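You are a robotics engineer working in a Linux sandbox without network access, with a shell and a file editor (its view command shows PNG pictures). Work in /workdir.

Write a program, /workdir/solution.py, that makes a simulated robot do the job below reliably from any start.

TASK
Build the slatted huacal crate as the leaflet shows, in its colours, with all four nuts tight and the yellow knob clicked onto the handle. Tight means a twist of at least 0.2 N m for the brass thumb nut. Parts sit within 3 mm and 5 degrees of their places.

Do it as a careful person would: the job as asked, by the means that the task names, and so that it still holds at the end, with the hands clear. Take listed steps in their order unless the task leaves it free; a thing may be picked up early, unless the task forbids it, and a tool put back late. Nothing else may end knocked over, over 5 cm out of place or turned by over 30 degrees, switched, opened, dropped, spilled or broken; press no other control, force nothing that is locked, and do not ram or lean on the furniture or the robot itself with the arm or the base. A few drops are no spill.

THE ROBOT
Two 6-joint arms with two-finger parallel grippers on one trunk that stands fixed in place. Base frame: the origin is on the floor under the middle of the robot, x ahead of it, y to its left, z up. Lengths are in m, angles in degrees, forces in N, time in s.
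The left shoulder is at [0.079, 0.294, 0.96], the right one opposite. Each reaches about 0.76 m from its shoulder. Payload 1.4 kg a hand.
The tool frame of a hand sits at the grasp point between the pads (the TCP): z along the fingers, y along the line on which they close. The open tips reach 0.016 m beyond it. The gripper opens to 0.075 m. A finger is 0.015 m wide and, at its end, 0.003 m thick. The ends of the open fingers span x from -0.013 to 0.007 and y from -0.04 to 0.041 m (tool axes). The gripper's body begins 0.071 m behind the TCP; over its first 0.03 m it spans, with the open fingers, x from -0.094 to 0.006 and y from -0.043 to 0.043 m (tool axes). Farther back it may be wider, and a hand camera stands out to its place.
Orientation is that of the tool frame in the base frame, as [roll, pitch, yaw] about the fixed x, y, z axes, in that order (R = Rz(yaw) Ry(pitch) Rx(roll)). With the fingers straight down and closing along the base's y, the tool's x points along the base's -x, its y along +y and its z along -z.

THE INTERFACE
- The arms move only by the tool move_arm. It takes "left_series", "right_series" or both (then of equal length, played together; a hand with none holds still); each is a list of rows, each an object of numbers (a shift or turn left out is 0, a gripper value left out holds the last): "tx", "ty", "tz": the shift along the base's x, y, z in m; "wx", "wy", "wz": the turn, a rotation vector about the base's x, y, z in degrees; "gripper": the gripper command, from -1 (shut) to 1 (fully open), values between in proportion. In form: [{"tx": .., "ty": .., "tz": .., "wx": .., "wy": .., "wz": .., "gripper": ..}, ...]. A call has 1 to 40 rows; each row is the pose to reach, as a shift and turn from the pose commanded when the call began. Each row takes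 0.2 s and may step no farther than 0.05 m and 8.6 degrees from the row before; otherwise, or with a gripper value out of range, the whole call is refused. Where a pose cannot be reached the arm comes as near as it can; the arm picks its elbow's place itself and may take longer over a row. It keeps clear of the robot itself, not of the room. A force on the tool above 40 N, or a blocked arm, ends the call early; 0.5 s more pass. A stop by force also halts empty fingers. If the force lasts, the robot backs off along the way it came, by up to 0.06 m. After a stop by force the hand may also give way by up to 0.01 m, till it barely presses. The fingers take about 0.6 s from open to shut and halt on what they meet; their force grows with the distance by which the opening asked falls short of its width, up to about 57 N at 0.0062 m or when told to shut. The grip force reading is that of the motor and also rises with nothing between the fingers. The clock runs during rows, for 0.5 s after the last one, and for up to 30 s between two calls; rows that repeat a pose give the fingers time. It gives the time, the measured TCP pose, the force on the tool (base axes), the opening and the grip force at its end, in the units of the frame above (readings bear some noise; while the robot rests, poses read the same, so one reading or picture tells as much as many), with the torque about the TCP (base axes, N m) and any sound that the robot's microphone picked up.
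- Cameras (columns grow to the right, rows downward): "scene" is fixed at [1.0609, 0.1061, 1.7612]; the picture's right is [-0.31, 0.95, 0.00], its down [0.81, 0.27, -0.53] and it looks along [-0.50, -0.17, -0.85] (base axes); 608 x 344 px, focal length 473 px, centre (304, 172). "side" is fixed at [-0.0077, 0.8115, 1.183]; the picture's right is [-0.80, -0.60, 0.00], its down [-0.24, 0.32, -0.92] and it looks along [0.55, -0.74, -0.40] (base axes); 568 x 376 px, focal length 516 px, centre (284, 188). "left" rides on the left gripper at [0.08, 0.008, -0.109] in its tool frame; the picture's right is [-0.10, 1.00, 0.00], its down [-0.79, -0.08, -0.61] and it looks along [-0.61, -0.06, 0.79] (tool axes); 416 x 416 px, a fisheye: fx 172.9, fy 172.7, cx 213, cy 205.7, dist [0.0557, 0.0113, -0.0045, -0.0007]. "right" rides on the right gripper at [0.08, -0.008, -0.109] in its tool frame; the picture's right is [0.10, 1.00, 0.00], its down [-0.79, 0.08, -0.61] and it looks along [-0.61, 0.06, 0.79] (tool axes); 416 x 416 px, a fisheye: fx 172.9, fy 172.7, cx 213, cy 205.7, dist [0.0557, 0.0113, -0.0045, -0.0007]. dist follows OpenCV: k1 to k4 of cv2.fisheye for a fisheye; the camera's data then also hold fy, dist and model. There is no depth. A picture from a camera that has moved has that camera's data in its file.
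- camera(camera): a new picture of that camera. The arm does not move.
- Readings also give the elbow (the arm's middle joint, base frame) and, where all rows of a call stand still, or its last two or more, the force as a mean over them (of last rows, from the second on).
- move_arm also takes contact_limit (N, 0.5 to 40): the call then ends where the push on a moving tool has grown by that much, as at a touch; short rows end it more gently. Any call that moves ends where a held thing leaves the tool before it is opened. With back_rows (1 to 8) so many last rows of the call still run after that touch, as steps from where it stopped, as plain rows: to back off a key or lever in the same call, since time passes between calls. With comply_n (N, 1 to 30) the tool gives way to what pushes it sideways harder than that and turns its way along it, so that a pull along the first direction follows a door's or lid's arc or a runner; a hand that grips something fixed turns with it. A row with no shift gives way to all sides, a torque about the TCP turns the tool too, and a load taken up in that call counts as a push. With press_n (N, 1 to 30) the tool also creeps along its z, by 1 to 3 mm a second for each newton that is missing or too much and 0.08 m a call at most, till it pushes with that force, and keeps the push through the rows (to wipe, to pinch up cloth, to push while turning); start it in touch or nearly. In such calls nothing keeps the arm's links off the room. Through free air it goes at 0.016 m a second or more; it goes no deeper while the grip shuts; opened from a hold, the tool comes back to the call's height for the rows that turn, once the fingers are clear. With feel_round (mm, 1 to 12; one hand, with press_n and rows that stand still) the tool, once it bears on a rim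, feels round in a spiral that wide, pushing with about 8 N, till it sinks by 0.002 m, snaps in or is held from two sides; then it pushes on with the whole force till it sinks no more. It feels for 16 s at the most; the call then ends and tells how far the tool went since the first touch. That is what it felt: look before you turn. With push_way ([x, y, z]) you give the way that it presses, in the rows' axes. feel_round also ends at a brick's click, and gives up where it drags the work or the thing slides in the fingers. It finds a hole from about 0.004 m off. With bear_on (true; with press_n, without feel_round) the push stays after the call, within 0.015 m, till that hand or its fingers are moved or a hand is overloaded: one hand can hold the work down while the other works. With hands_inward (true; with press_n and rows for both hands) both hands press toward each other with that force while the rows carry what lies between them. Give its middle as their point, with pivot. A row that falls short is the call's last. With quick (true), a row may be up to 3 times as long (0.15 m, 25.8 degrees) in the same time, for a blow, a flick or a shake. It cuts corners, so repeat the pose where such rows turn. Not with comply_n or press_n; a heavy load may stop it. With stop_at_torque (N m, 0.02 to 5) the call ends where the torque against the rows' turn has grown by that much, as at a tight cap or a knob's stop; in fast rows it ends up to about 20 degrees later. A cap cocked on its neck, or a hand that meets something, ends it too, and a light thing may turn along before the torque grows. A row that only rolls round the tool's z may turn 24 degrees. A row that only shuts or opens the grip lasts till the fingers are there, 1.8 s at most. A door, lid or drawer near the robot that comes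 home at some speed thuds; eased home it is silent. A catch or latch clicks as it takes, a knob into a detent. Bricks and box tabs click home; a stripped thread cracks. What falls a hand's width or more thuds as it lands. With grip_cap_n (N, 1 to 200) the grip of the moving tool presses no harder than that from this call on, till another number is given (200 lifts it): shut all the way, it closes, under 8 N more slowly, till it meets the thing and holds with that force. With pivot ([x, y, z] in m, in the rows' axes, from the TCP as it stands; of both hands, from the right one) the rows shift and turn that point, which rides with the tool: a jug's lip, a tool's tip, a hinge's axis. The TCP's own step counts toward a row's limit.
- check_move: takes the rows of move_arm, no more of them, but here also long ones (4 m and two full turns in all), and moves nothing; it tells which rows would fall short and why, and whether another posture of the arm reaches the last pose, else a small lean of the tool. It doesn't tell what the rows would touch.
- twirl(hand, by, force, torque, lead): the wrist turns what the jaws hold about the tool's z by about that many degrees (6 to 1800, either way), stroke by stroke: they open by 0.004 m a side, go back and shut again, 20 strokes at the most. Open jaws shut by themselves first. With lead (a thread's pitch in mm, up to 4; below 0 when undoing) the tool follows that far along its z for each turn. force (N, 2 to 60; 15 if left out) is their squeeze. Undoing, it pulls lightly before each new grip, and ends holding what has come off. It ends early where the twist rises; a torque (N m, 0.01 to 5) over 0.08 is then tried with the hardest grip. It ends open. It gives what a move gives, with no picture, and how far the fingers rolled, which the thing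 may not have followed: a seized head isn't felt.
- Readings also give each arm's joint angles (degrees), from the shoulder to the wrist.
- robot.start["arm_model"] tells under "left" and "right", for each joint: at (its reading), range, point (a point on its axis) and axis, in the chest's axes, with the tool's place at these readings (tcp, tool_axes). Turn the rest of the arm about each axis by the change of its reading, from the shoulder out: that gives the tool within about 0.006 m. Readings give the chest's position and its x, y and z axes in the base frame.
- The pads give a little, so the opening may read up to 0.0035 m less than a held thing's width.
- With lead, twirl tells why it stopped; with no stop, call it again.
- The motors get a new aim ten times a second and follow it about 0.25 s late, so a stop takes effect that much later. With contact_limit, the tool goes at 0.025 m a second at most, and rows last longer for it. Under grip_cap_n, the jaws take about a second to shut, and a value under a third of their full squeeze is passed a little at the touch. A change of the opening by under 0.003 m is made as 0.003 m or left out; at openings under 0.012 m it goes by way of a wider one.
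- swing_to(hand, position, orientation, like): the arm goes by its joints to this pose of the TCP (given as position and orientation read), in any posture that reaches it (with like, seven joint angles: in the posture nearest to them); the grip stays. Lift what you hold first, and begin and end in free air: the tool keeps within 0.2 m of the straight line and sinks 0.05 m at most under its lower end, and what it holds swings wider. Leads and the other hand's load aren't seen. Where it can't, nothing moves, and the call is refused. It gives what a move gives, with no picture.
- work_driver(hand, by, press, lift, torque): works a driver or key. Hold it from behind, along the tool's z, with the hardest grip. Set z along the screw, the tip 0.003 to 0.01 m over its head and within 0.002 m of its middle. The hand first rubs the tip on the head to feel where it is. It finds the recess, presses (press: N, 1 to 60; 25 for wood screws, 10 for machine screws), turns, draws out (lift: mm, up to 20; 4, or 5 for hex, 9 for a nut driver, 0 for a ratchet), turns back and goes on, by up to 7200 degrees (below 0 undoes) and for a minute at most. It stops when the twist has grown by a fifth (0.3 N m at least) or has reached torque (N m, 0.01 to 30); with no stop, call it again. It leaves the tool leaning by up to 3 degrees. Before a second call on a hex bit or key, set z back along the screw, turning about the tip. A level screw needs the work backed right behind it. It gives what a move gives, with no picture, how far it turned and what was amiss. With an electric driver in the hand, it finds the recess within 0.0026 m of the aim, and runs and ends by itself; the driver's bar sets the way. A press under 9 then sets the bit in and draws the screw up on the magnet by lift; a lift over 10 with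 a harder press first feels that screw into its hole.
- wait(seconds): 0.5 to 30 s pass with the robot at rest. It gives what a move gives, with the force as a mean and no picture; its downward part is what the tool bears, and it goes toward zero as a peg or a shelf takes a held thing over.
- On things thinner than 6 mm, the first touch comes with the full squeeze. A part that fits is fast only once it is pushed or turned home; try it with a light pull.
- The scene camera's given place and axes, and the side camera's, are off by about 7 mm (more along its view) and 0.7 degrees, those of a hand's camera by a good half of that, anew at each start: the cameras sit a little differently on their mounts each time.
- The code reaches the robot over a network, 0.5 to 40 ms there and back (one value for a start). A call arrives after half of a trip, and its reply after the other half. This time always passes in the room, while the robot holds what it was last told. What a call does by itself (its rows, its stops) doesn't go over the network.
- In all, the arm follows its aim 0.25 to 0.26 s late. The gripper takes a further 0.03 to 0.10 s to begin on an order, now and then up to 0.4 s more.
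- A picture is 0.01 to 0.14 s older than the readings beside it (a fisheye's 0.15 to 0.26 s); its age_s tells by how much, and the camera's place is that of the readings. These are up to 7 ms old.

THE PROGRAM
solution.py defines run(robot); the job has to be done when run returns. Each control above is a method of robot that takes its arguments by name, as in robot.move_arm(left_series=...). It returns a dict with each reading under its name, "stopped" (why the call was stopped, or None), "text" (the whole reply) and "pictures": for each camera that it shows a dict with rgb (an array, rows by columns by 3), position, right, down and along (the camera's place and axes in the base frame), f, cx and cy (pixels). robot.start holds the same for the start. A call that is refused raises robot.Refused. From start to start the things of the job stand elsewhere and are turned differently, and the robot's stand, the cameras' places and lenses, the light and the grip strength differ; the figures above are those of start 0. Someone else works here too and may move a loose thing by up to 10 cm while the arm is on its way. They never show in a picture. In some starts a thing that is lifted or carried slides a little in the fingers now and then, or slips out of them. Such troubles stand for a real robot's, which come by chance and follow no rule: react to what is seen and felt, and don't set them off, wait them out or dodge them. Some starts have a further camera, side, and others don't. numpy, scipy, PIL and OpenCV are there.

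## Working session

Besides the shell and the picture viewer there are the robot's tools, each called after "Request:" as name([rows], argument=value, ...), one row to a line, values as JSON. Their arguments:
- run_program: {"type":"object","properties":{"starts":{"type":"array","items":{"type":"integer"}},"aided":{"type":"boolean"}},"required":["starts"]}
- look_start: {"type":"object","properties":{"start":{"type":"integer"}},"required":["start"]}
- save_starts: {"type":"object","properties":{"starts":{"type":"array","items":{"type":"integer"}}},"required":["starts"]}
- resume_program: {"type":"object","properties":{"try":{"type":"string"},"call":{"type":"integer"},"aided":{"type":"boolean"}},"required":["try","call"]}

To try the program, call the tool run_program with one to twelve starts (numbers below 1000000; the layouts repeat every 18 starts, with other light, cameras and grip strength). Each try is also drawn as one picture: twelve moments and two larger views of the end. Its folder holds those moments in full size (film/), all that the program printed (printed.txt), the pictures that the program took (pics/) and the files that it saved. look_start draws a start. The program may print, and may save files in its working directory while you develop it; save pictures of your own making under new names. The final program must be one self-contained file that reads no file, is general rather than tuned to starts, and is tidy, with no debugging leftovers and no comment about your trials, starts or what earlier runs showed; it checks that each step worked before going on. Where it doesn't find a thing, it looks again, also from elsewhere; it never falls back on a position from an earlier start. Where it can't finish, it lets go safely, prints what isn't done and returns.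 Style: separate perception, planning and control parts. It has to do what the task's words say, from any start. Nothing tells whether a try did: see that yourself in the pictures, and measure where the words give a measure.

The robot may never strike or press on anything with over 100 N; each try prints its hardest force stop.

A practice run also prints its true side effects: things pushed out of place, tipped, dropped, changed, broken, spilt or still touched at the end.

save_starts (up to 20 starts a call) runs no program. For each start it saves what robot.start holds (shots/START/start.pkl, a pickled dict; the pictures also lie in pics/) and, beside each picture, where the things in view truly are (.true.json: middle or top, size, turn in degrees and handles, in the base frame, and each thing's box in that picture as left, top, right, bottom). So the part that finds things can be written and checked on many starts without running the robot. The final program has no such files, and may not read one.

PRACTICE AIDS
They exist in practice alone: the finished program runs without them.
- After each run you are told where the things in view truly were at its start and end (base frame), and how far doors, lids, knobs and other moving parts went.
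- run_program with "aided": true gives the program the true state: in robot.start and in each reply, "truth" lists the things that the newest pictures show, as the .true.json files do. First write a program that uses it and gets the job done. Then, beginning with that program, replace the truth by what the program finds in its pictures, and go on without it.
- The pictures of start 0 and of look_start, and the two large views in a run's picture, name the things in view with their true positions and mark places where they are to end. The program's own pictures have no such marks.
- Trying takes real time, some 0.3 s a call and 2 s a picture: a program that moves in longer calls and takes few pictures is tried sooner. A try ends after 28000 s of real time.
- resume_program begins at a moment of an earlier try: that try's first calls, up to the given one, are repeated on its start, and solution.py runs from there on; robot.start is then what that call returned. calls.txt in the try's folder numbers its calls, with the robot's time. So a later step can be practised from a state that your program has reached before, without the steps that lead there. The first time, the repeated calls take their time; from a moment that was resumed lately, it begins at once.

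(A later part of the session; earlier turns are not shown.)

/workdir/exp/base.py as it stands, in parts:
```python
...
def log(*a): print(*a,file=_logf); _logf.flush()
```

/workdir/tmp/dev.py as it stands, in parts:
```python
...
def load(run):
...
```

```bash
cd /workdir; cat src/g_plan.py
```

```text
# --------------------------------------------------------------------------------------
# Planning: room for the hand
# --------------------------------------------------------------------------------------

JOINT_MARGIN, WELL_BENT = math.radians(5), math.radians(38)
CLEARANCES = ((0.002, 0.0), (0.006, 0.004), (0.014, 0.012))
SHOULDER_BAR = ((0.0, -0.46), (0.168, 0.46), 0.87)
HOVER = 0.045


class Setback(Exception):
    """A step didn't go as planned. Looking again and planning anew may mend it."""


def spread(a, b, spacing):
    a, b = np.asarray(a, float), np.asarray(b, float)
    return np.linspace(a, b, 1 + math.ceil(norm(b - a) / spacing))


@functools.lru_cache(None)
def hand_points(opening):
    """Points on the underside of the hand, and which of the clearances each one needs."""
    finger = np.array([(7, 23, -60), (7, 11, -26), (7, 6.3, -14), (7, 2.8, 6), (7, 1, 14), (4.5, 0.5, 16), (-5, 0.5, 16),
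                       (-14, 2.8, 6), (-31, 6.3, -14), (-41, 11, -26), (-56, 19, -44), (-94, 23, -56)]) / 1000
    outer = np.vstack([spread(a, b, 0.005) for a, b in zip(finger, finger[1:])])
    points = fingers(np.vstack([spread(p * (1, 0, 1), p, 0.007) for p in outer]), opening)
    for y in np.linspace(-0.045, 0.045, 10):
        points += [spread((-0.094, y, -0.06), (0.008, y, -0.06), 0.009), spread((0.008, y, -0.06), (0.008, y, -0.087), 0.009)]
    for a in np.linspace(-1.6, 1.6, 9):
        x, y = 0.029 * math.cos(a) - 0.044, 0.029 * math.sin(a)
        points.append(spread((x, y, -0.09), (x, y, -0.2), 0.01))
    for y in (-0.008, 0.008):
        points.append(spread((-0.015, 0, -0.107), (0.075, y, -0.107), 0.007))
        points.append(np.mgrid[-1:2, -1:2, -1:2].reshape(3, -1).T * 0.011 @ rot_y(-0.66).T + (0.086, y, -0.117))
    points = np.vstack(points)
    return points, (points[:, 2] < -0.012).astype(int)


def outline_points(shape):
    """Points along all edges of a shape and under its cylinders."""
    below = [spread(c - half * axis, c + half * axis, 0.006) - r * UP * (1 - abs(axis[2])) for c, axis, r, half, *_ in shape.cylinders]
    return np.vstack([shape.edges[::2, :3], *below])


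class Room:
    """Heights of all that stands on the table, widened by each of the clearances."""

    def __init__(self, scene, without=(), more=()):
        heights = height_map([b for b in scene.bodies if b not in without] + list(more))
        heights[scene.clutter] = np.maximum(heights[scene.clutter], 0.2)
        rows, columns = cells(SHOULDER_BAR[:2])
        heights[slice(*rows), slice(*columns)] = SHOULDER_BAR[2] - TABLE_Z
        self.heights = np.array([cv2.dilate(heights, disc(aside)) + TABLE_Z + above for aside, above in CLEARANCES])

    def clear(self, poses, points, levels):
        p = np.einsum('...ij,nj->...ni', poses[..., :3, :3], points, optimize=True) + poses[..., None, :3, 3]
        return (p[..., 2] >= self.heights[(np.minimum(levels, len(CLEARANCES) - 1), *cells(p))]).all(-1)

    def fits_hand(self, poses, opening, roomier=0):
        points, levels = hand_points(round(opening, 3))
        return self.clear(poses, points, levels + roomier)


def backed(poses, distance):
    """Tool poses drawn back, between straight up and along the fingers."""
    poses = np.array(poses)
    poses[..., :3, 3] += distance * unit(UP - poses[..., :3, 2])
    return poses


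def reach_costs(model, poses):
    """Zero for poses well within the arm's range, more near those at which it has just failed, infinite outside its range."""
    margin = model.margin(poses)
    shunned = sum(np.exp(-(((poses - T) * (2, 2, 2, 25)) ** 2).sum((-2, -1))) for T in model.troubles)
    return np.where(margin > JOINT_MARGIN, np.maximum(0, 1 - margin / 0.4) + 1.5 * shunned, np.inf)


def first_in_range(model, poses, start):
    """The first of the poses that is within the arm's range, or else hardly nearer to its end than the start is."""
    margins = model.margin(np.array(poses))
    return next((T for least in (JOINT_MARGIN / 2, model.margin(start) - 0.03) for T, margin in zip(poses, margins) if margin > least), None)


def raised(model, T, height):
    """The nearest pose within reach that is at least this high and turned the same way."""
    outward, lift = rot_z(model.bearing(T[:3, 3]))[:, 0], UP * max(0.0, height - T[2, 3])
    return first_in_range(model, [shifted(T, outward * shift + lift) for shift in sorted(np.arange(-0.16, 0.1, 0.02), key=abs)], T)


def plan_route(hand, room, goal, opening):
    """The corners of the lowest way to the goal that keeps the hand and its load clear."""
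    model, start = hand.model, hand.tool
    if model.margin(goal) < 0:
        raise Setback('a pose is out of reach')
    load = [apply(hold, outline_points(body.shape)) for body, hold in hand.load]

    def blocked(A, B, roomier):
        path = model.swing(A, B, 0.008)
        clear = room.fits_hand(path, opening, roomier)
        for points in load:
            clear &= room.clear(path, points, min(roomier, 1) * 2)
        return np.sum(~clear)

    options = []
    for height in np.arange(0.79, 1.04, 0.02):
        up, down = raised(model, start, height), raised(model, goal, height)
        if up is not None and down is not None and not blocked(up, down, 2):
            options.append((blocked(start, up, 0) + blocked(down, goal, 0), len(options), [up, down, goal]))
            if options[-1][0] == 0:
                break
    if not options:
        raise Setback('there is no free way')
    return min(options)[2]


# --------------------------------------------------------------------------------------
# Planning: grasps
# --------------------------------------------------------------------------------------

TIP_CORNERS = np.array([(0.007, 0, 0.014), (0.0045, 0, 0.016), (-0.005, 0, 0.016)])
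PAD = np.array([0.0, 0.0, 0.010])
LEANS = (0, 10, 18, 25, 32, 39, 45)


class Grasps:
    """Ways to hold one kind of part: tool poses in its frame, its width there, and a cost for each."""

    def __init__(self, rows):
        self.poses, self.widths, self.costs = (np.array(column) for column in zip(*rows))

    @staticmethod
    def at(x, low, heading, lean):
        """The pads meet the part at x, and the fingertips end this high over its underside."""
        T = hand_pose((0, 0, 0), heading, lean)
        return shifted(T, (x, 0, 0) - apply(T, PAD) * (1, 1, 0) + UP * (low - apply(T, TIP_CORNERS)[:, 2].min()))


def bar_grasps(half, extra_cost=0.0):
    offsets = np.r_[-half - 0.003, np.arange(0.062 - half, -half + 0.008, -0.014), np.arange(0.076 - half, 0.02, 0.014)]
    return [(Grasps.at(end * s, 0.002, 90 - 90 * end, lean), SLAT_W, extra_cost + 8 * abs(s) + abs(lean - 20) / 100)
            for end in (1, -1) for s in offsets for lean in LEANS]


def round_grasps(width, low, leans):
    return [(Grasps.at(0, low, heading, lean), width, abs(lean) / 100) for heading in range(0, 360, 15) for lean in leans]


def kit_grasps():
    grasps = {kind: bar_grasps(POST_X) for kind in ('red', 'white', 'green')}
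    grasps['short'] = bar_grasps(POST_Y)
    grasps['blue'] = [(Grasps.at(0, LUG_TOP - 0.026, heading, lean), LUG_W if heading % 180 else LUG_T, abs(lean - 15) / 100)
                      for heading in (0, 90, 180, 270) for lean in LEANS]
    grasps['nut'] = round_grasps(2 * NUT_R, 0.002, LEANS)
    grasps['knob'] = round_grasps(2 * KNOB_R, 0.0045, (-38, -30, -22) + LEANS)
    grasps['rest'] = [(Grasps.at(x * (REST_L - REST_BLOCK) / 2, 0.003, heading, lean), REST_W, abs(lean - 15) / 100)
                      for x in (1, -1) for heading in (0, 180) for lean in LEANS]
    grasps['rod'] = [(Grasps.at((HEAD_L - ROD_L) / 2 - 0.006, ROD_Z - 0.008, 0, lean), 2 * HEAD_R, abs(lean - 39) / 30) for lean in LEANS]
    return {kind: Grasps(rows) for kind, rows in grasps.items()}


def fallen_grasps(kind, tipped):
    """Grasps from which the hand can turn a fallen part about its x axis: a slat by banking, the others by leaning."""
    if kind == 'blue':
        y, low, width = -0.038, 0.003, LUG_W
    elif kind in ROUND:
        y, low, width = *((-0.002, 0.005) if tipped == 1 else (0, 0.002)), 2 * (NUT_R if kind == 'nut' else KNOB_R)
    else:
        return Grasps([(Grasps.at(x, 0.012, heading, lean), SLAT_H, 8 * abs(x) + abs(lean - 18) / 100)
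                       for x in (0, 0.03, -0.03) for heading in (0, 180) for lean in LEANS[::2]])
    return Grasps([(shifted(Grasps.at(0, low, heading, lean), (0, y, 0)), width, abs(lean - 15) / 200)
                   for heading in (90, 270) for lean in (-38, -32, 0, 18, 32, 39, 45)])


GRASPS = kit_grasps()
FALLEN_GRASPS = {key: fallen_grasps(*key) for key in FALLEN}
PLAY_NARROW, PLAY_WIDE = 0.009, 0.016


def grasps_of(body):
    return FALLEN_GRASPS[body.kind, body.tipped] if body.tipped else GRASPS[body.kind]


def grasp_costs(model, room, poses, widths):
    """What it costs to bring the open fingers to each of these tool poses; infinite where they can't get there."""
    costs = np.maximum(reach_costs(model, poses), reach_costs(model, backed(poses, HOVER)))
    for width in set(widths):
        chosen = np.flatnonzero(np.isfinite(costs) & (widths == width))
        way = np.array([backed(poses[chosen], d) for d in (0, 0.015, 0.03, HOVER)])
        costs[chosen[~room.fits_hand(way, width + PLAY_NARROW).all(0)]] = np.inf
        costs[chosen] += 0.5 * ~room.fits_hand(way[0], width + PLAY_WIDE) + 0.3 * ~room.fits_hand(way[1], width + PLAY_WIDE, 1)
    return costs


def pick_costs(hand, scene, body):
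    grasps = grasps_of(body)
    riders = scene.of_kind('rod') if body.kind == 'rest' else []
    costs = grasp_costs(hand.model, Room(scene, [body] + riders), body.pose @ grasps.poses, grasps.widths)
    return costs + grasps.costs + 5 * max(0.0, hand.model.distance(body.position) - 0.5)


def lowest_release(model, room, seat, grasp, width):
    """How far above its seat a slat held like this has to be let go, and the cost of the way there."""
    top = TABLE_Z + POST_TOP - seat[2, 3]
    lifts = np.r_[np.arange(0, top, 0.003), top + 0.012, top + 0.025]
    poses = np.array([shifted(seat @ grasp, UP * lift) for lift in lifts])
    cost = reach_costs(model, poses[[0, -1]]).max()
    if not np.isfinite(cost):
        return 0.0, cost
    blocked = np.flatnonzero(~room.fits_hand(poses, width + PLAY_NARROW))
    drop = lifts[blocked[-1]] + 0.003 if len(blocked) else 0.0
    return drop, cost + 40 * drop if drop < min(0.035, top - 0.02) or not len(blocked) else np.inf


NUT_GRIP = Grasps.at(0, 0.004, 0, 18)
NUT_SEATS = [pose(post + UP * (POST_TOP - THREAD)) for post in POSTS]
STARTED_NUTS = [shifted(seat, NUT_TRAVEL * UP) for seat in NUT_SEATS]


def plan_stroke(model, crate, seat, grasp):
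    """Places of a nut, 4 degrees apart, in the longest clockwise turn that the arm can make with this grasp."""
    middle = model.bearing(apply(crate.pose, seat[:3, 3])) - yaw_of(crate.pose)
    places = np.array([seat @ pose(rotation=rot_z(middle + a)) for a in np.radians(np.arange(120, -121, -4))])
    joints = model.joints(np.array([pose(lift * UP) @ crate.pose @ places @ grasp for lift in (0, THREAD + 0.012)]))
    reached = ((model.chain.margin(joints) > 0.8 * JOINT_MARGIN) & (joints[..., 2] > WELL_BENT)).all(0)
    runs = [list(run) for good, run in itertools.groupby(range(len(places)), reached.__getitem__) if good]
    return places[max(runs, key=len, default=[])]


ROD_SEATS = [turn @ pose((ROD_L / 2 - HEAD_L - LUG_FACE, 0, EYE_HEIGHT - ROD_Z)) for turn in (np.eye(4), HALF_TURN)]
KNOB_SEAT = inv(ROD_SEATS[0]) @ pose((LUG_FACE, 0, EYE_HEIGHT), [(0, 0, 1), (0, -1, 0), (1, 0, 0)])
SPIGOT = ROD_L - HEAD_L - 2 * LUG_FACE
LUG_GRIPS = [place @ turn @ Grasps.at(0, LUG_TOP - 0.02, 90, lean)
             for place in slat_places(len(LAYERS) - 1) for turn in (np.eye(4), HALF_TURN) for lean in (18, 25, 32)]


def sliding_cost(model, seat, kind, hold, length):
    """What it costs to bring a part to its seat along its axis from this far away."""
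    back = leads(kind)[1][:, 2]
    return reach_costs(model, np.array([seat @ pose(gap * back) @ inv(hold) for gap in np.linspace(0, length, 5)])).max()


def round_hold(grasp):
    """The pose of a round part in the tool's frame, turned about its own axis to face as the hand does."""
    return inv(grasp) @ pose(rotation=rot_z(math.atan2(-grasp[0, 1], grasp[1, 1])))


def plan_lug_grasp(hand, scene):
    """A tool pose, in the crate's frame, that takes the nearer lug from outside."""
    poses = scene.crate.pose @ np.array(LUG_GRIPS)
    costs = np.maximum(reach_costs(hand.model, poses), reach_costs(hand.model, backed(poses, HOVER)))
    costs += [10 * hand.model.distance(T[:3, 3]) + T[2, 0] for T in backed(poses, HOVER)]
    if not np.isfinite(costs.min()):
        raise Setback('the crate is out of reach')
    return LUG_GRIPS[costs.argmin()]


# --------------------------------------------------------------------------------------
# Planning: places to put things down
# --------------------------------------------------------------------------------------

def free_spots(scene, body, without, reserved):
    """Poses on the table at which the body would lie clear of everything and outside the reserved area."""
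    taken = (height_map([b for b in scene.bodies if b not in without]) > 0) | scene.clutter | reserved
    taken = cv2.dilate(taken.astype(np.uint8), disc(0.02)) | cv2.dilate((~scene.table).astype(np.uint8), disc(0.014))
    footprint = np.vstack([apply(inv(body.pose) @ b.pose, outline_points(b.shape)) for b in without])
    footprint = np.unique(np.round(footprint * (1, 1, 0) / 0.004), axis=0) * 0.004
    x, y = np.mgrid[0.22:0.64:0.02, -0.64:0.65:0.02].reshape(2, -1)
    centres = np.column_stack([x, y, np.full(len(x), TABLE_Z)])
    centres = centres[taken[cells(centres)] == 0]
    spots = []
    for yaw in np.arange(24) * math.pi / 12:
        R = rot_z(yaw)
        spots += [pose(p, R) for p in centres[~taken[cells(centres[:, None] + footprint @ R.T)].any(1)]]
    return np.array(spots).reshape(-1, 4, 4)


def later_room(scene, crate_pose):
    """The room once the crate is built, give or take a little, and the loose parts are gone."""
    shape = Shape()
    shape.box((0, 0, 0.08), (2 * POST_X + 0.05, 2 * POST_Y + 0.05, 0.16), 'wood')
    return Room(scene, scene.bodies, [Body('floor', crate_pose, shape.done())])


def boxed_in(hands, room, body):
    """Whether no hand can get at a part."""
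    grasps = grasps_of(body)
    return not any(np.isfinite(grasp_costs(hand.model, room, body.pose @ grasps.poses, grasps.widths)).any() for hand in hands)


def plan_relay(scene, hands, body, wanted, reserved, later=None):
    """A hand, a grasp and a spot, so that afterwards one of the wanted (hand, tool pose, width) can take the body.

    Where there is no such spot, one that is nearer to a hand that is wanted."""
    grasps = grasps_of(body)
    moved = [body] + (scene.of_kind('rod') if body.kind == 'rest' else [])
    room, spots = Room(scene, moved), free_spots(scene, body, moved, reserved)
    if not len(spots):
        return None
    homes = np.array([hand.model.chain.base[:2] + (0.34, 0) for hand in {hand for hand, _, _ in wanted}])
    away = norm(spots[:, None, :2, 3] - homes, axis=2).min(1)
    onward = np.array([reach_costs(hand.model, spots @ T) for hand, T, _ in wanted])
    must_leave = reserved[cells(apply(body.pose, body.shape.edges[:, :3]))].any() or later is not None
    progress = must_leave | (away < norm(body.position[:2] - homes, axis=1).min() - 0.04)
    worth = np.minimum(onward.min(0), np.where(progress, 5, np.inf)) + 3 * away + norm(spots[:, :2, 3] - body.position[:2], axis=1)
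    options = []
    for hand in hands:
        costs = pick_costs(hand, scene, body)
        for g in np.argsort(costs)[:8]:
            total = costs[g] + worth + reach_costs(hand.model, spots @ grasps.poses[g])
            options += [(total[s], hand, g, s) for s in np.argsort(total)[:300] if np.isfinite(total[s])]
    for _, hand, g, s in sorted(options, key=lambda option: option[0]):
        needs = [(room, hand, grasps.poses[g], grasps.widths[g])]
        if np.isfinite(onward[:, s].min()):
            needs += [(r, *wanted[onward[:, s].argmin()]) for r in (room, later) if r]
        if all(np.isfinite(grasp_costs(h.model, r, (spots[s] @ T)[None], np.array([w]))[0]) for r, h, T, w in needs):
            return hand, g, spots[s]
    return None


def plan_inspection(scene, hands, body):
    """A hand and its pose for a look at a fallen part from close above, or None."""
    room, options = Room(scene), []
    for hand in hands:
        bearing, least = math.degrees(hand.model.bearing(body.position)), 0.055 if body.kind in ROUND else 0.13
        for lift, turn, lean in itertools.product((0, 0.03, 0.06, 0.1), (0, 30, -30, 60, -60), (5, 18, 32, 45)):
            T = hand_pose(body.position * (1, 1, 0) + (TABLE_Z + least + lift) * UP, bearing + turn, lean)
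            cost = reach_costs(hand.model, T) + 10 * lift + abs(turn) / 200 + abs(lean - 15) / 100 + hand.model.distance(body.position)
            if np.isfinite(cost) and room.fits_hand(T, 0.04, 1):
                options.append((cost + (hand.load != []) * 10, hand, T))
    return min(options, key=lambda option: option[0])[1:] if options else None


def releases(body, grasp, width):
    """Poses over a spot in which a fallen part, held like this, is turned so far that it drops on its next side, with costs."""
    points, levels = hand_points(round(width + PLAY_NARROW, 3))
    is_slat = body.kind in LAYERS[:-1]
    angles = (60, -60, 52, -52) if is_slat else (83, -83, 77, -77) if body.tipped == 2 else (-83, -77, -70)
    for angle in angles:
        T = tipped_over(body.shape, math.radians(angle))
        lift = max(0.0, 0.001 - (apply(T @ grasp, points)[:, 2] - np.array(CLEARANCES)[levels, 1]).min())
        if lift < (0.002 if is_slat else 0.005):
            yield shifted(T, lift * UP), (90 - abs(angle)) / 15 + 100 * lift


def righting_takers(hands, body):
    """The hands, tool poses and widths with which a fallen part can be turned."""
    grasps = grasps_of(body)
    return [(hand, T, width) for hand in hands for T, width in zip(grasps.poses, grasps.widths) if any(releases(body, T, width))]


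def plan_righting(scene, hands, body, reserved):
    """A hand, the fallen part's pose as it is to be taken, a grasp, and its pose when it is let go; or None."""
    grasps, room = grasps_of(body), Room(scene, [body])
    lying = np.array([body.pose @ pose(rotation=rot_z(a)) for a in np.radians(np.arange(0, 360, 15 if body.tipped == 2 else 360))])
    spots = free_spots(scene, body, [body], reserved)
    spots = spots[np.argsort(norm(spots[:, :3, 3] - body.position, axis=1))[:6000]]
    options = []
    for hand, (g, grasp) in itertools.product(hands, enumerate(grasps.poses)):
        costs = grasps.costs[g] + grasp_costs(hand.model, room, lying @ grasp, np.full(len(lying), grasps.widths[g]))
        worth = 3 * norm(spots[:, :2, 3] - hand.model.chain.base[:2] - (0.34, 0), axis=1) + norm(spots[:, :3, 3] - body.position, axis=1)
        for release, cost in releases(body, grasp, grasps.widths[g]) if np.isfinite(costs.min()) else ():
            total = costs.min() + cost + worth + reach_costs(hand.model, spots @ release @ grasp)
            options += [(total[s], hand, lying[costs.argmin()], g, spots[s] @ release) for s in np.argsort(total)[:200] if np.isfinite(total[s])]
    for _, hand, T, g, goal in sorted(options, key=lambda option: option[0]):
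        if grasp_costs(hand.model, room, (goal @ grasps.poses[g])[None], grasps.widths[[g]])[0] < np.inf:
            return hand, T, g, goal
    return None


def plan_crate_move(scene, hands, reserved):
    """A hand, its grasp on the handle and a pose to the left or right at which the crate is out of the reserved area."""
    crate, options = scene.crate, []
    taken = cv2.dilate((height_map(scene.loose) > 0).astype(np.uint8), disc(0.01)) > 0
    taken |= scene.clutter | (cv2.dilate(scene.table.astype(np.uint8), disc(0.03)) == 0)
    for way in (1, -1):
        for shift in np.arange(0.02, 0.4, 0.01):
            goal = shifted(crate.pose, (0, way * shift, 0))
            under = cells(apply(goal, DECK_OUTLINE))
            if taken[under].any():
                break
            if not reserved[under].any():
                for hand, heading, lean in itertools.product(hands, (0, 180), (0, 10, 18)):
                    grasp = Grasps.at(0, EYE_HEIGHT - 0.009, heading, lean)
                    poses = np.array([crate.pose @ grasp, goal @ grasp])
                    options.append((5 * shift + reach_costs(hand.model, np.r_[poses, backed(poses, HOVER)]).max(), hand, grasp, goal))
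                break
    cost, *move = min(options, key=lambda option: option[0], default=[np.inf])
    if not np.isfinite(cost):
        raise Setback('the crate cannot be moved aside')
    return move


# --------------------------------------------------------------------------------------
# Planning: dragging things over the table
# --------------------------------------------------------------------------------------

POST_GRIP_Z = 0.078


def dragged(states, handles, shifts, gyration, steps=8):
    """States (x, y, yaw) that a thing passes when a point of it is pulled straight and it turns freely about that point."""
    x, y, yaw = np.moveaxis(np.asarray(states, float), -1, 0)
    r = (handles[..., 0] + 1j * handles[..., 1]) * np.exp(1j * yaw)
    point, step = x + 1j * y + r, (shifts[..., 0] + 1j * shifts[..., 1]) / steps
    path = []
    for _ in range(steps):
        turn = (r.conjugate() * step).imag / (gyration ** 2 + np.abs(r) ** 2)
        point, r, yaw = point + step, r * np.exp(1j * turn), yaw + turn
        path.append(np.stack([(point - r).real, (point - r).imag, yaw], -1))
    return np.stack(path, -2)


def rim(half_length, half_width):
    corners = [(half_length, half_width, 0), (-half_length, half_width, 0), (-half_length, -half_width, 0), (half_length, -half_width, 0)]
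    return np.vstack([spread(a, b, 0.018) for a, b in zip(corners, corners[1:] + corners[:1])])


DECK_OUTLINE = rim(POST_X + DECK_RIM, POST_Y + DECK_RIM)


def station_miss(states, station):
    """How far the floor is from its station, in units of what is allowed."""
    return np.maximum(norm(states[..., :2] - station[:2], axis=-1) / 0.012,
                      np.abs(wrap(states[..., 2] - station[2], math.pi)) / 0.09)


def plan_floor_strokes(scene, hands, station):
    """Series of pulls at the posts that bring the floor to its station, best first: (post, shift, states passed) each."""
    in_the_way = cv2.dilate((height_map(scene.loose) > 0).astype(np.float32), disc(0.004))
    in_the_way += 30 * (scene.clutter | ~scene.table)
    bases = np.array([hand.model.chain.base[:2] for hand in hands])
    post, angle, length = (a.ravel() for a in np.meshgrid(range(4), np.arange(24) * math.pi / 12, (0.012, 0.025, 0.04, 0.06, 0.09, 0.12, 0.16)))
    shifts = length[:, None] * np.column_stack([np.cos(angle), np.sin(angle)])
    beam, done = [(0.0, state_of(scene.crate.pose), [])], []
    for _ in range(6):
        options = []
        for spent, state, strokes in beam:
            paths = dragged(state, POSTS[post], shifts, 0.1)
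            start = placed(state, POSTS)[post]
            reach = np.maximum(*(norm(p[:, None] - bases, axis=2) for p in (start, start + shifts))).min(1)
            cost = spent + 1 + 3 * length + 30 * np.maximum(reach - 0.53, 0) + np.where(reach > 0.58, np.inf, 0)
            cost += 0.1 * in_the_way[cells(placed(paths[:, 1::2], DECK_OUTLINE))].sum((1, 2))
            ends = paths[:, -1]
            left = 25 * norm(ends[:, :2] - station[:2], axis=1) + 2.5 * np.abs(wrap(ends[:, 2] - station[2], math.pi))
            options += [(cost[k] + left[k], cost[k], ends[k], strokes + [(post[k], shifts[k], paths[k])]) for k in np.argsort(cost + left)[:40]]
        options.sort(key=lambda option: option[0])
        done += [o for o in options if station_miss(o[2], station) < 0.7]
        distinct = {tuple(np.round(o[2] / (0.015, 0.015, 0.12))): o for o in options[::-1] if station_miss(o[2], station) >= 0.7}
        beam = [o[1:] for o in sorted(distinct.values(), key=lambda option: option[0])[:25]]
    return [o[3] for o in sorted(done, key=lambda option: option[0]) + options if np.isfinite(o[0])]


def plan_post_pull(scene, hands, post, shift, states):
    """A hand and its tool pose at the post, from where it can make this pull."""
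    point = apply(scene.crate.pose, POSTS[post] + UP * POST_GRIP_Z)
    without_post = cv2.circle(np.ones(MAP_SIZE, np.uint8), tuple(int(c) for c in cells(point)[::-1]), 12, 0, -1) == 0
    rooms = [Room(scene), Room(scene, [scene.crate], [Body('floor', pose_of(states[-1]))])]
    rooms[0].heights[:, without_post] = TABLE_Z + DECK_TOP
    rooms[1].heights[:, np.roll(without_post, np.rint(shift / MAP_CELL).astype(int), (0, 1))] = TABLE_Z + DECK_TOP
    options = []
    for hand in hands:
        bearing = math.degrees(hand.model.bearing(point + np.r_[shift, 0] / 2))
        turns = [(turn, lean) for turn in (0, 20, -20, 40, -40, 60, -60) for lean in (15, 25, 35)]
        poses = np.array([hand_pose(point, bearing + turn, lean) for turn, lean in turns])
        costs = np.array([abs(turn) / 200 + abs(lean - 25) / 100 for turn, lean in turns]) + hand.model.distance(point)
        for room, moved in zip(rooms, (poses, poses + pose(np.r_[shift, 0]) - np.eye(4))):
            costs += grasp_costs(hand.model, room, moved, np.full(len(poses), 0.02))
        options.append((costs.min(), hand, poses[costs.argmin()]))
    cost, hand, T = min(options, key=lambda option: option[0])
    return (hand, T) if np.isfinite(cost) else None


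def plan_finger_drag(scene, hands, body):
    """A hand, its tool pose with the shut fingertips in a hole of a far slat, and a pull that brings the slat nearer."""
    room = Room(scene, [body])
    half = body.shape.holes[0][0][0]
    outline = rim(half + SLAT_END, SLAT_W / 2)
    options = []
    for hand, end in itertools.product(hands, (half, -half)):
        point = apply(body.pose, (end, 0, SLAT_H))
        bearing = hand.model.bearing(point)
        for lean, roll, turn in itertools.product((25, 35, 45, 52, 60), (0, 60, -60, 90, -90), (0, 20, -20)):
            R = hand_pose(point, math.degrees(bearing) + turn, lean)[:3, :3] @ rot_z(math.radians(roll))
            corners = TIP_CORNERS @ R.T
            T = pose(point - corners[corners[:, 2].argmin()], R)
            cost = float(reach_costs(hand.model, T)) + lean / 100 + abs(roll) / 200 + abs(turn) / 100
            if np.isfinite(cost) and room.fits_hand(np.array([shifted(T, -0.004 * UP), backed(T, 0.02), backed(T, HOVER)]), 0.0).all():
                options.append((cost + 3 * hand.model.distance(point), hand, end, T))
    if not options:
        return None
    _, hand, end, T = min(options, key=lambda option: option[0])
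    angle, length = (a.ravel() for a in np.meshgrid(hand.model.bearing(T[:3, 3]) + np.radians(np.arange(110, 251, 10)), np.arange(0.04, 0.17, 0.02)))
    shifts = length[:, None] * np.column_stack([np.cos(angle), np.sin(angle)])
    paths = dragged(state_of(body.pose), np.array([end, 0]), shifts, half / 2)
    crowding = (room.heights[2][cells(placed(paths, outline))] > TABLE_Z + 0.02).mean(2)
    grasps = GRASPS[body.kind]
    costs = 3 * length + 3 * crowding.mean(1) + 10 * crowding[:, -1]
    for k, shift in enumerate(shifts):
        way = line(T, shifted(T, np.r_[shift, 0]), 0.01, 1)
        poses = pose_of(paths[k, -1]) @ grasps.poses
        if room.fits_hand(way, 0.0).all() and np.isfinite(reach_costs(hand.model, way).max()):
            costs[k] += min(3 + 10 * hand.model.distance(way[-1, :3, 3]), (grasps.costs + grasp_costs(hand.model, room, poses, grasps.widths)).min())
        else:
            costs[k] = np.inf
    k = costs.argmin()
    return (hand, T, np.r_[shifts[k], 0], paths[k, -1]) if np.isfinite(costs[k]) else None
```

```bash
cd /workdir; cat > tmp/t3.py <<'E'
import pickle,sys,glob,numpy as np,re
rows=[]
for run in sorted(glob.glob('/workdir/runs/02[4-9]*/log.pkl')):
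    f=open(run,'rb')
    while True:
        try: n,name,kw,r=pickle.load(f)
        except Exception: break
        if name!='move_arm': continue
        t=r['text']
        for s in ('left','right'):
            if s+'_series' in kw:
                j=r[s+'_joint angles']; bad='as far as' in t or 'itself' in t
                rows.append((j[3],j[4],j[1],bad))
                if bad: print(run.split('/')[-2],n,s,j,r[s+'_position'],[l for l in t.split('\n') if 'as far as' in l or 'itself' in l][0][:400])
a=np.array(rows)
print(len(a)); print(a[(a[:,0]>150)&(a[:,3]==0)].round().tolist()[:100])
E
python3 tmp/t3.py
```

```text
029_start0 67 right [37.7, 18.6, 0.0, 88.8, 58.7, 83.8, -30.7] [0.3607, -0.0729, 0.9507] right hand out of reach, approached as far as the arm can: row 7 (row 7: the arm would meet the other arm; short by 0.014 m and 6.0 degrees)
029_start10 115 right [-16.3, 35.9, 0.0, 168.4, -77.3, 34.2, 22.8] [0.3188, -0.2224, 0.8013] right hand out of reach, approached as far as the arm can: row 11 (row 11: the arm would meet the robot's body; short by 0.013 m and 0.0 degrees)
029_start12 150 right [37.4, 19.4, 0.0, 88.0, 56.3, 86.2, -29.9] [0.3768, -0.0716, 0.9504] right hand out of reach, approached as far as the arm can: row 6 (row 6: the arm would meet the other arm; short by 0.004 m and 1.0 degrees)
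029_start3 65 right [37.3, 19.7, 0.0, 87.2, 60.5, 86.0, -32.3] [0.3673, -0.0813, 0.9509] right hand out of reach, approached as far as the arm can: row 7 (row 7: the arm would meet the other arm; short by 0.022 m and 9.0 degrees)
029_start3 104 right [-62.5, 10.7, 0.0, 161.0, -48.2, 38.1, 16.9] [0.3121, -0.4835, 0.8584] right hand out of reach, approached as far as the arm can: row 11 (row 11: the arm would meet the robot's body; short by 0.009 m and 0.0 degrees)
029_start3 125 right [-6.4, -20.8, 0.0, 163.3, -6.8, 90.7, -1.9] [0.3173, -0.3326, 0.8461] right hand out of reach, approached as far as the arm can: row 17 (row 17: the arm would meet the robot's body; short by 0.005 m and 0.0 degrees)
029_start5 65 right [37.4, 19.2, 0.0, 87.7, 58.7, 85.9, -30.2] [0.3694, -0.0764, 0.952] right hand out of reach, approached as far as the arm can: row 6 (row 6: the arm would meet the other arm; short by 0.004 m and 1.0 degrees)
029_start5 94 right [37.4, 19.8, 0.0, 87.1, 58.8, 85.9, -29.7] [0.3709, -0.0749, 0.9512] right hand out of reach, approached as far as the arm can: row 6 (row 6: the arm would meet the other arm; short by 0.005 m and 2.0 degrees)
029_start5 123 right [37.3, 19.6, 0.0, 87.8, 58.3, 85.5, -30.3] [0.3704, -0.075, 0.9489] right hand out of reach, approached as far as the arm can: row 7 (row 7: the arm would meet the other arm; short by 0.021 m and 8.0 degrees)
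029_start7 66 right [-55.4, 14.4, 0.0, 164.2, -50.9, 29.1, 20.5] [0.3214, -0.4098, 0.8535] right hand out of reach, approached as far as the arm can: row 11 (row 11: the arm would meet the robot's body; short by 0.015 m and 0.0 degrees)
4299
[[161.0, -38.0, -7.0, 0.0], [161.0, -38.0, -7.0, 0.0], [161.0, -38.0, -7.0, 0.0], [157.0, -11.0, -14.0, 0.0], [160.0, -19.0, -9.0, 0.0], [161.0, -20.0, -9.0, 0.0], [160.0, -19.0, -9.0, 0.0], [154.0, -16.0, -6.0, 0.0], [154.0, -16.0, -6.0, 0.0], [154.0, -16.0, -6.0, 0.0], [156.0, -12.0, -7.0, 0.0], [156.0, -12.0, -8.0, 0.0], [156.0, -13.0, -8.0, 0.0], [152.0, -8.0, -9.0, 0.0], [152.0, -9.0, -9.0, 0.0], [152.0, -9.0, -9.0, 0.0], [150.0, -5.0, -3.0, 0.0], [151.0, -5.0, -3.0, 0.0], [151.0, -5.0, -3.0, 0.0], [153.0, 11.0, -19.0, 0.0], [153.0, 11.0, -19.0, 0.0], [153.0, 11.0, -19.0, 0.0], [157.0, -19.0, -3.0, 0.0], [157.0, -19.0, -4.0, 0.0], [157.0, -19.0, -4.0, 0.0], [151.0, 31.0, -3.0, 0.0], [153.0, 23.0, 3.0, 0.0], [154.0, 22.0, 3.0, 0.0], [155.0, 16.0, 7.0, 0.0], [155.0, 15.0, 8.0, 0.0], [155.0, 15.0, 8.0, 0.0], [155.0, 15.0, 8.0, 0.0], [154.0, 21.0, 4.0, 0.0], [151.0, 32.0, -3.0, 0.0], [152.0, -24.0, 1.0, 0.0], [152.0, -24.0, 1.0, 0.0], [152.0, -25.0, 1.0, 0.0], [160.0, -82.0, 36.0, 0.0], [160.0, -82.0, 36.0, 0.0], [164.0, -67.0, 20.0, 0.0], [164.0, -66.0, 20.0, 0.0], [155.0, -75.0, 36.0, 0.0], [155.0, -75.0, 36.0, 0.0], [155.0, -75.0, 37.0, 0.0], [160.0, -65.0, 23.0, 0.0], [160.0, -65.0, 23.0, 0.0], [151.0, 6.0, 13.0, 0.0], [151.0, 6.0, 13.0, 0.0], [152.0, 4.0, 14.0, 0.0], [152.0, 4.0, 14.0, 0.0], [152.0, -2.0, 17.0, 0.0], [152.0, -3.0, 18.0, 0.0], [152.0, -3.0, 18.0, 0.0], [152.0, -3.0, 18.0, 0.0], [152.0, 2.0, 14.0, 0.0], [150.0, 14.0, 7.0, 0.0], [152.0, -1.0, -27.0, 0.0], [154.0, -0.0, -12.0, 0.0], [154.0, -0.0, -12.0, 0.0], [151.0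, -1.0, -7.0, 0.0], [151.0, -1.0, -7.0, 0.0], [153.0, -44.0, 25.0, 0.0], [153.0, -44.0, 25.0, 0.0], [154.0, -25.0, 11.0, 0.0], [154.0, -25.0, 11.0, 0.0], [155.0, -27.0, 8.0, 0.0], [155.0, -36.0, 18.0, 0.0], [154.0, -36.0, 18.0, 0.0], [153.0, -36.0, 19.0, 0.0], [152.0, -40.0, 24.0, 0.0], [152.0, -40.0, 24.0, 0.0], [152.0, -40.0, 24.0, 0.0], [152.0, -40.0, 24.0, 0.0], [151.0, -35.0, 20.0, 0.0], [152.0, -27.0, 11.0, 0.0], [156.0, -17.0, -4.0, 0.0], [157.0, -18.0, -4.0, 0.0], [155.0, -2.0, -19.0, 0.0], [155.0, -1.0, -19.0, 0.0], [156.0, -55.0, 30.0, 0.0], [156.0, -55.0, 30.0, 0.0], [158.0, -36.0, 15.0, 0.0], [158.0, -36.0, 14.0, 0.0], [157.0, -9.0, -11.0, 0.0], [157.0, -9.0, -11.0, 0.0], [154.0, 7.0, -24.0, 0.0], [153.0, 8.0, -24.0, 0.0], [153.0, -30.0, 14.0, 0.0], [151.0, -40.0, 26.0, 0.0], [150.0, -42.0, 27.0, 0.0], [153.0, -34.0, 17.0, 0.0], [158.0, -80.0, 37.0, 0.0], [158.0, -80.0, 37.0, 0.0], [163.0, -66.0, 22.0, 0.0], [163.0, -66.0, 22.0, 0.0], [162.0, -5.0, -23.0, 0.0], [162.0, -6.0, -23.0, 0.0], [161.0, 2.0, -28.0, 0.0], [161.0, 2.0, -28.0, 0.0]]
```

```bash
cd /workdir; cat tmp/w3.py; for s in 0 3 5 10 12; do echo "=== $s"; grep -n "dropped\|STORY\|found\|inspect" runs/029_start$s/dev.txt | cut -c1-160 | head -40; done
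```

```text
exec(open('/workdir/tmp/dev.py').read())
def pics(run,ns):
    out={}; f=open(f'/workdir/runs/{run}/log.pkl','rb')
    while len(out)<len(ns):
        n,name,kw,r=pickle.load(f)
        if n in ns: out[n]=cv2.imdecode(list(r['pictures'].values())[0]['png'],1)
    return [out[n] for n in ns]
if __name__=='__main__':
    run=sys.argv[1]; s=float(sys.argv[2]); box=[int(x) for x in sys.argv[3].split(',')]; ns=[int(x) for x in sys.argv[5:]]
    ims=[]
    for n,im in zip(ns,pics(run,ns)):
        im=cv2.resize(im[box[1]:box[3],box[0]:box[2],::-1],None,fx=s,fy=s,interpolation=cv2.INTER_CUBIC); cv2.putText(im,str(n),(3,14),0,.5,(0,255,255),1); ims.append(im)
    mont(ims,'/workdir/tmp/a.png',int(sys.argv[4]),1)
=== 0
7:dropped nut [0.36 0.51 0.74] 35
29:STORY nut ['round', 'MISSING']
36:      found blue [ 0.4118 -0.4393  0.74  ] tipped 0 unsure False
37:dropped blue [ 0.41 -0.43  0.74] 45
38:inspect blue [ 0.4118 -0.4393  0.74  ] right
40:      found blue [ 0.4117 -0.4391  0.74  ] tipped 0 unsure False
41:STORY blue ['0', 'check0']
48:      found knob [ 0.3438 -0.5589  0.74  ] tipped 1 unsure False
49:dropped knob [ 0.38 -0.6   0.74] 45
57:inspect knob [ 0.4204 -0.34    0.74  ] right
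59:      found knob [ 0.4183 -0.3398  0.74  ] tipped 1 unsure False
67:inspect knob [ 0.3436 -0.3329  0.74  ] right
69:      found knob [ 0.3373 -0.3474  0.74  ] tipped 0 unsure False
70:inspect knob [ 0.3373 -0.3474  0.74  ] right
72:      found knob [ 0.3372 -0.3469  0.74  ] tipped 0 unsure False
73:STORY knob ['1', '1', '0', 'check0']
80:      found short [ 0.4404 -0.2802  0.74  ] tipped 0 unsure False
81:dropped short [ 0.44 -0.28  0.74] 45
82:inspect short [ 0.4404 -0.2802  0.74  ] right
84:      found short [ 0.4403 -0.2799  0.74  ] tipped 0 unsure False
85:STORY short ['0', 'check0']
=== 3
7:dropped nut [0.43 0.29 0.74] 45
29:STORY nut ['round', 'MISSING']
40:STORY blue ['S:the right arm was stopped: out', 'MISSING']
51:STORY knob ['S:the right arm was stopped: out', 'MISSING']
58:dropped short [ 0.43 -0.28  0.74] 35
61:      found short [ 0.435  -0.2939  0.74  ] tipped 1 unsure False
69:inspect short [ 0.4025 -0.2938  0.74  ] right
71:      found short [ 0.3957 -0.3043  0.74  ] tipped 0 unsure False
72:inspect short [ 0.3957 -0.3043  0.74  ] right
74:      found short [ 0.3957 -0.3043  0.74  ] tipped 0 unsure False
75:STORY short ['round', '1', '0', 'check0']
=== 5
7:dropped nut [0.43 0.56 0.74] 45
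16:      refound nut [0.3427 0.1889 0.74  ] [array([0.3431, 0.1861, 0.74  ])]
21:      found nut [0.2319 0.5133 0.74  ] tipped 1 unsure True
22:inspect nut [0.2319 0.5133 0.74  ] left
37:      found nut [0.231  0.5102 0.74  ] tipped 1 unsure True
38:inspect nut [0.231  0.5102 0.74  ] left
62:STORY nut ['round', '?1', 'S:the nut part is not where it w', 'round', '?1', 'S:the nut part is not where it w', 'round', 'MISSING']
69:      found blue [ 0.406  -0.3148  0.74  ] tipped 0 unsure False
70:dropped blue [ 0.4  -0.31  0.74] 35
71:inspect blue [ 0.406  -0.3148  0.74  ] right
73:      found blue [ 0.4057 -0.3146  0.74  ] tipped 0 unsure False
74:STORY blue ['0', 'check0']
81:      found knob [ 0.337  -0.5722  0.74  ] tipped 0 unsure True
82:dropped knob [ 0.33 -0.57  0.74] 45
83:inspect knob [ 0.337  -0.5722  0.74  ] right
85:      found knob [ 0.3358 -0.5726  0.74  ] tipped 0 unsure False
86:inspect knob [ 0.3358 -0.5726  0.74  ] right
88:      found knob [ 0.3354 -0.572   0.74  ] tipped 0 unsure False
89:STORY knob ['?0', '0', 'check0']
96:      found short [ 0.3717 -0.4265  0.74  ] tipped 0 unsure False
97:dropped short [ 0.36 -0.44  0.74] 45
98:inspect short [ 0.3717 -0.4265  0.74  ] right
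100:      found short [ 0.3722 -0.4265  0.74  ] tipped 0 unsure False
101:STORY short ['0', 'check0']
=== 10
7:      found nut [0.3424 0.598  0.74  ] tipped 1 unsure True
8:dropped nut [0.33 0.59 0.74] 35
9:inspect nut [0.3424 0.598  0.74  ] left
11:      found nut [0.3424 0.5986 0.74  ] tipped 1 unsure False
19:inspect nut [0.4208 0.3808 0.74  ] left
21:      found nut [0.4209 0.3785 0.74  ] tipped 1 unsure False
29:inspect nut [0.3201 0.3933 0.74  ] left
31:      found nut [0.3238 0.4077 0.74  ] tipped 0 unsure False
32:inspect nut [0.3238 0.4077 0.74  ] left
34:      found nut [0.3237 0.4076 0.74  ] tipped 0 unsure False
35:STORY nut ['?1', '1', '1', '0', 'check0']
46:STORY blue ['S:the right arm was stopped: out', 'MISSING']
53:      found knob [ 0.4878 -0.4699  0.74  ] tipped 0 unsure False
54:dropped knob [ 0.49 -0.47  0.74] 45
55:inspect knob [ 0.4878 -0.4699  0.74  ] right
57:      found knob [ 0.4878 -0.4697  0.74  ] tipped 0 unsure False
58:STORY knob ['0', 'check0']
65:      found red [0.3211 0.5465 0.74  ] tipped 0 unsure False
66:dropped red [0.32 0.55 0.74] 45
67:inspect red [0.3211 0.5465 0.74  ] left
69:      found red [0.322  0.5455 0.74  ] tipped 0 unsure False
70:STORY red ['0', 'check0']
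77:dropped nut [0.42 0.52 0.74] 45
81:      found nut [0.4802 0.5588 0.74  ] tipped 1 unsure True
82:inspect nut [0.4802 0.5588 0.74  ] left
88:      found nut [0.4825 0.5584 0.74  ] tipped 1 unsure True
89:inspect nut [0.4825 0.5584 0.74  ] left
95:      found nut [0.4827 0.5586 0.74  ] tipped 1 unsure True
96:inspect nut [0.4827 0.5586 0.74  ] left
102:      found nut [0.4825 0.5592 0.74  ] tipped 1 unsure True
103:inspect nut [0.4825 0.5592 0.74  ] left
105:      found nut [0.4842 0.5562 0.74  ] tipped 1 unsure False
106:STORY nut ['round', '?1', 'S:the nut part is not where it w', 'round', '?1', 'S:the nut part is not where it w', 'round', '?1', 'S:the nut part is not where
=== 12
7:      found nut [0.3468 0.3924 0.74  ] tipped 2 unsure True
8:dropped nut [0.39 0.41 0.74] -35
9:inspect nut [0.3468 0.3924 0.74  ] left
11:      found nut [0.4104 0.392  0.74  ] tipped 2 unsure False
22:      found nut [0.3738 0.2973 0.74  ] tipped 2 unsure False
30:inspect nut [0.3819 0.3134 0.74  ] left
32:      found nut [0.385  0.3455 0.74  ] tipped 0 unsure False
33:inspect nut [0.385  0.3455 0.74  ] left
35:      found nut [0.3861 0.3462 0.74  ] tipped 0 unsure False
36:STORY nut ['?2', '2', 'S:the left arm was stopped: stop', '2', '0', 'check0']
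43:      found blue [ 0.5251 -0.2653  0.74  ] tipped 0 unsure False
44:dropped blue [ 0.52 -0.26  0.74] 45
45:inspect blue [ 0.5251 -0.2653  0.74  ] right
47:      found blue [ 0.5255 -0.2654  0.74  ] tipped 0 unsure False
48:STORY blue ['0', 'check0']
55:dropped knob [ 0.37 -0.53  0.74] 35
77:STORY knob ['round', 'MISSING']
84:      found short [0.4033 0.4488 0.74  ] tipped 0 unsure False
85:dropped short [0.4  0.45 0.74] 35
86:inspect short [0.4033 0.4488 0.74  ] left
88:      found short [0.4034 0.4486 0.74  ] tipped 0 unsure False
89:STORY short ['0', 'check0']
96:      found nut [0.4217 0.1122 0.74  ] tipped 0 unsure True
97:dropped nut [0.36 0.12 0.74] 35
98:inspect nut [0.4217 0.1122 0.74  ] left
100:      found nut [0.4226 0.1117 0.74  ] tipped 0 unsure False
101:inspect nut [0.4226 0.1117 0.74  ] left
103:      found nut [0.4228 0.1117 0.74  ] tipped 0 unsure False
104:STORY nut ['?0', '0', 'check0']
```

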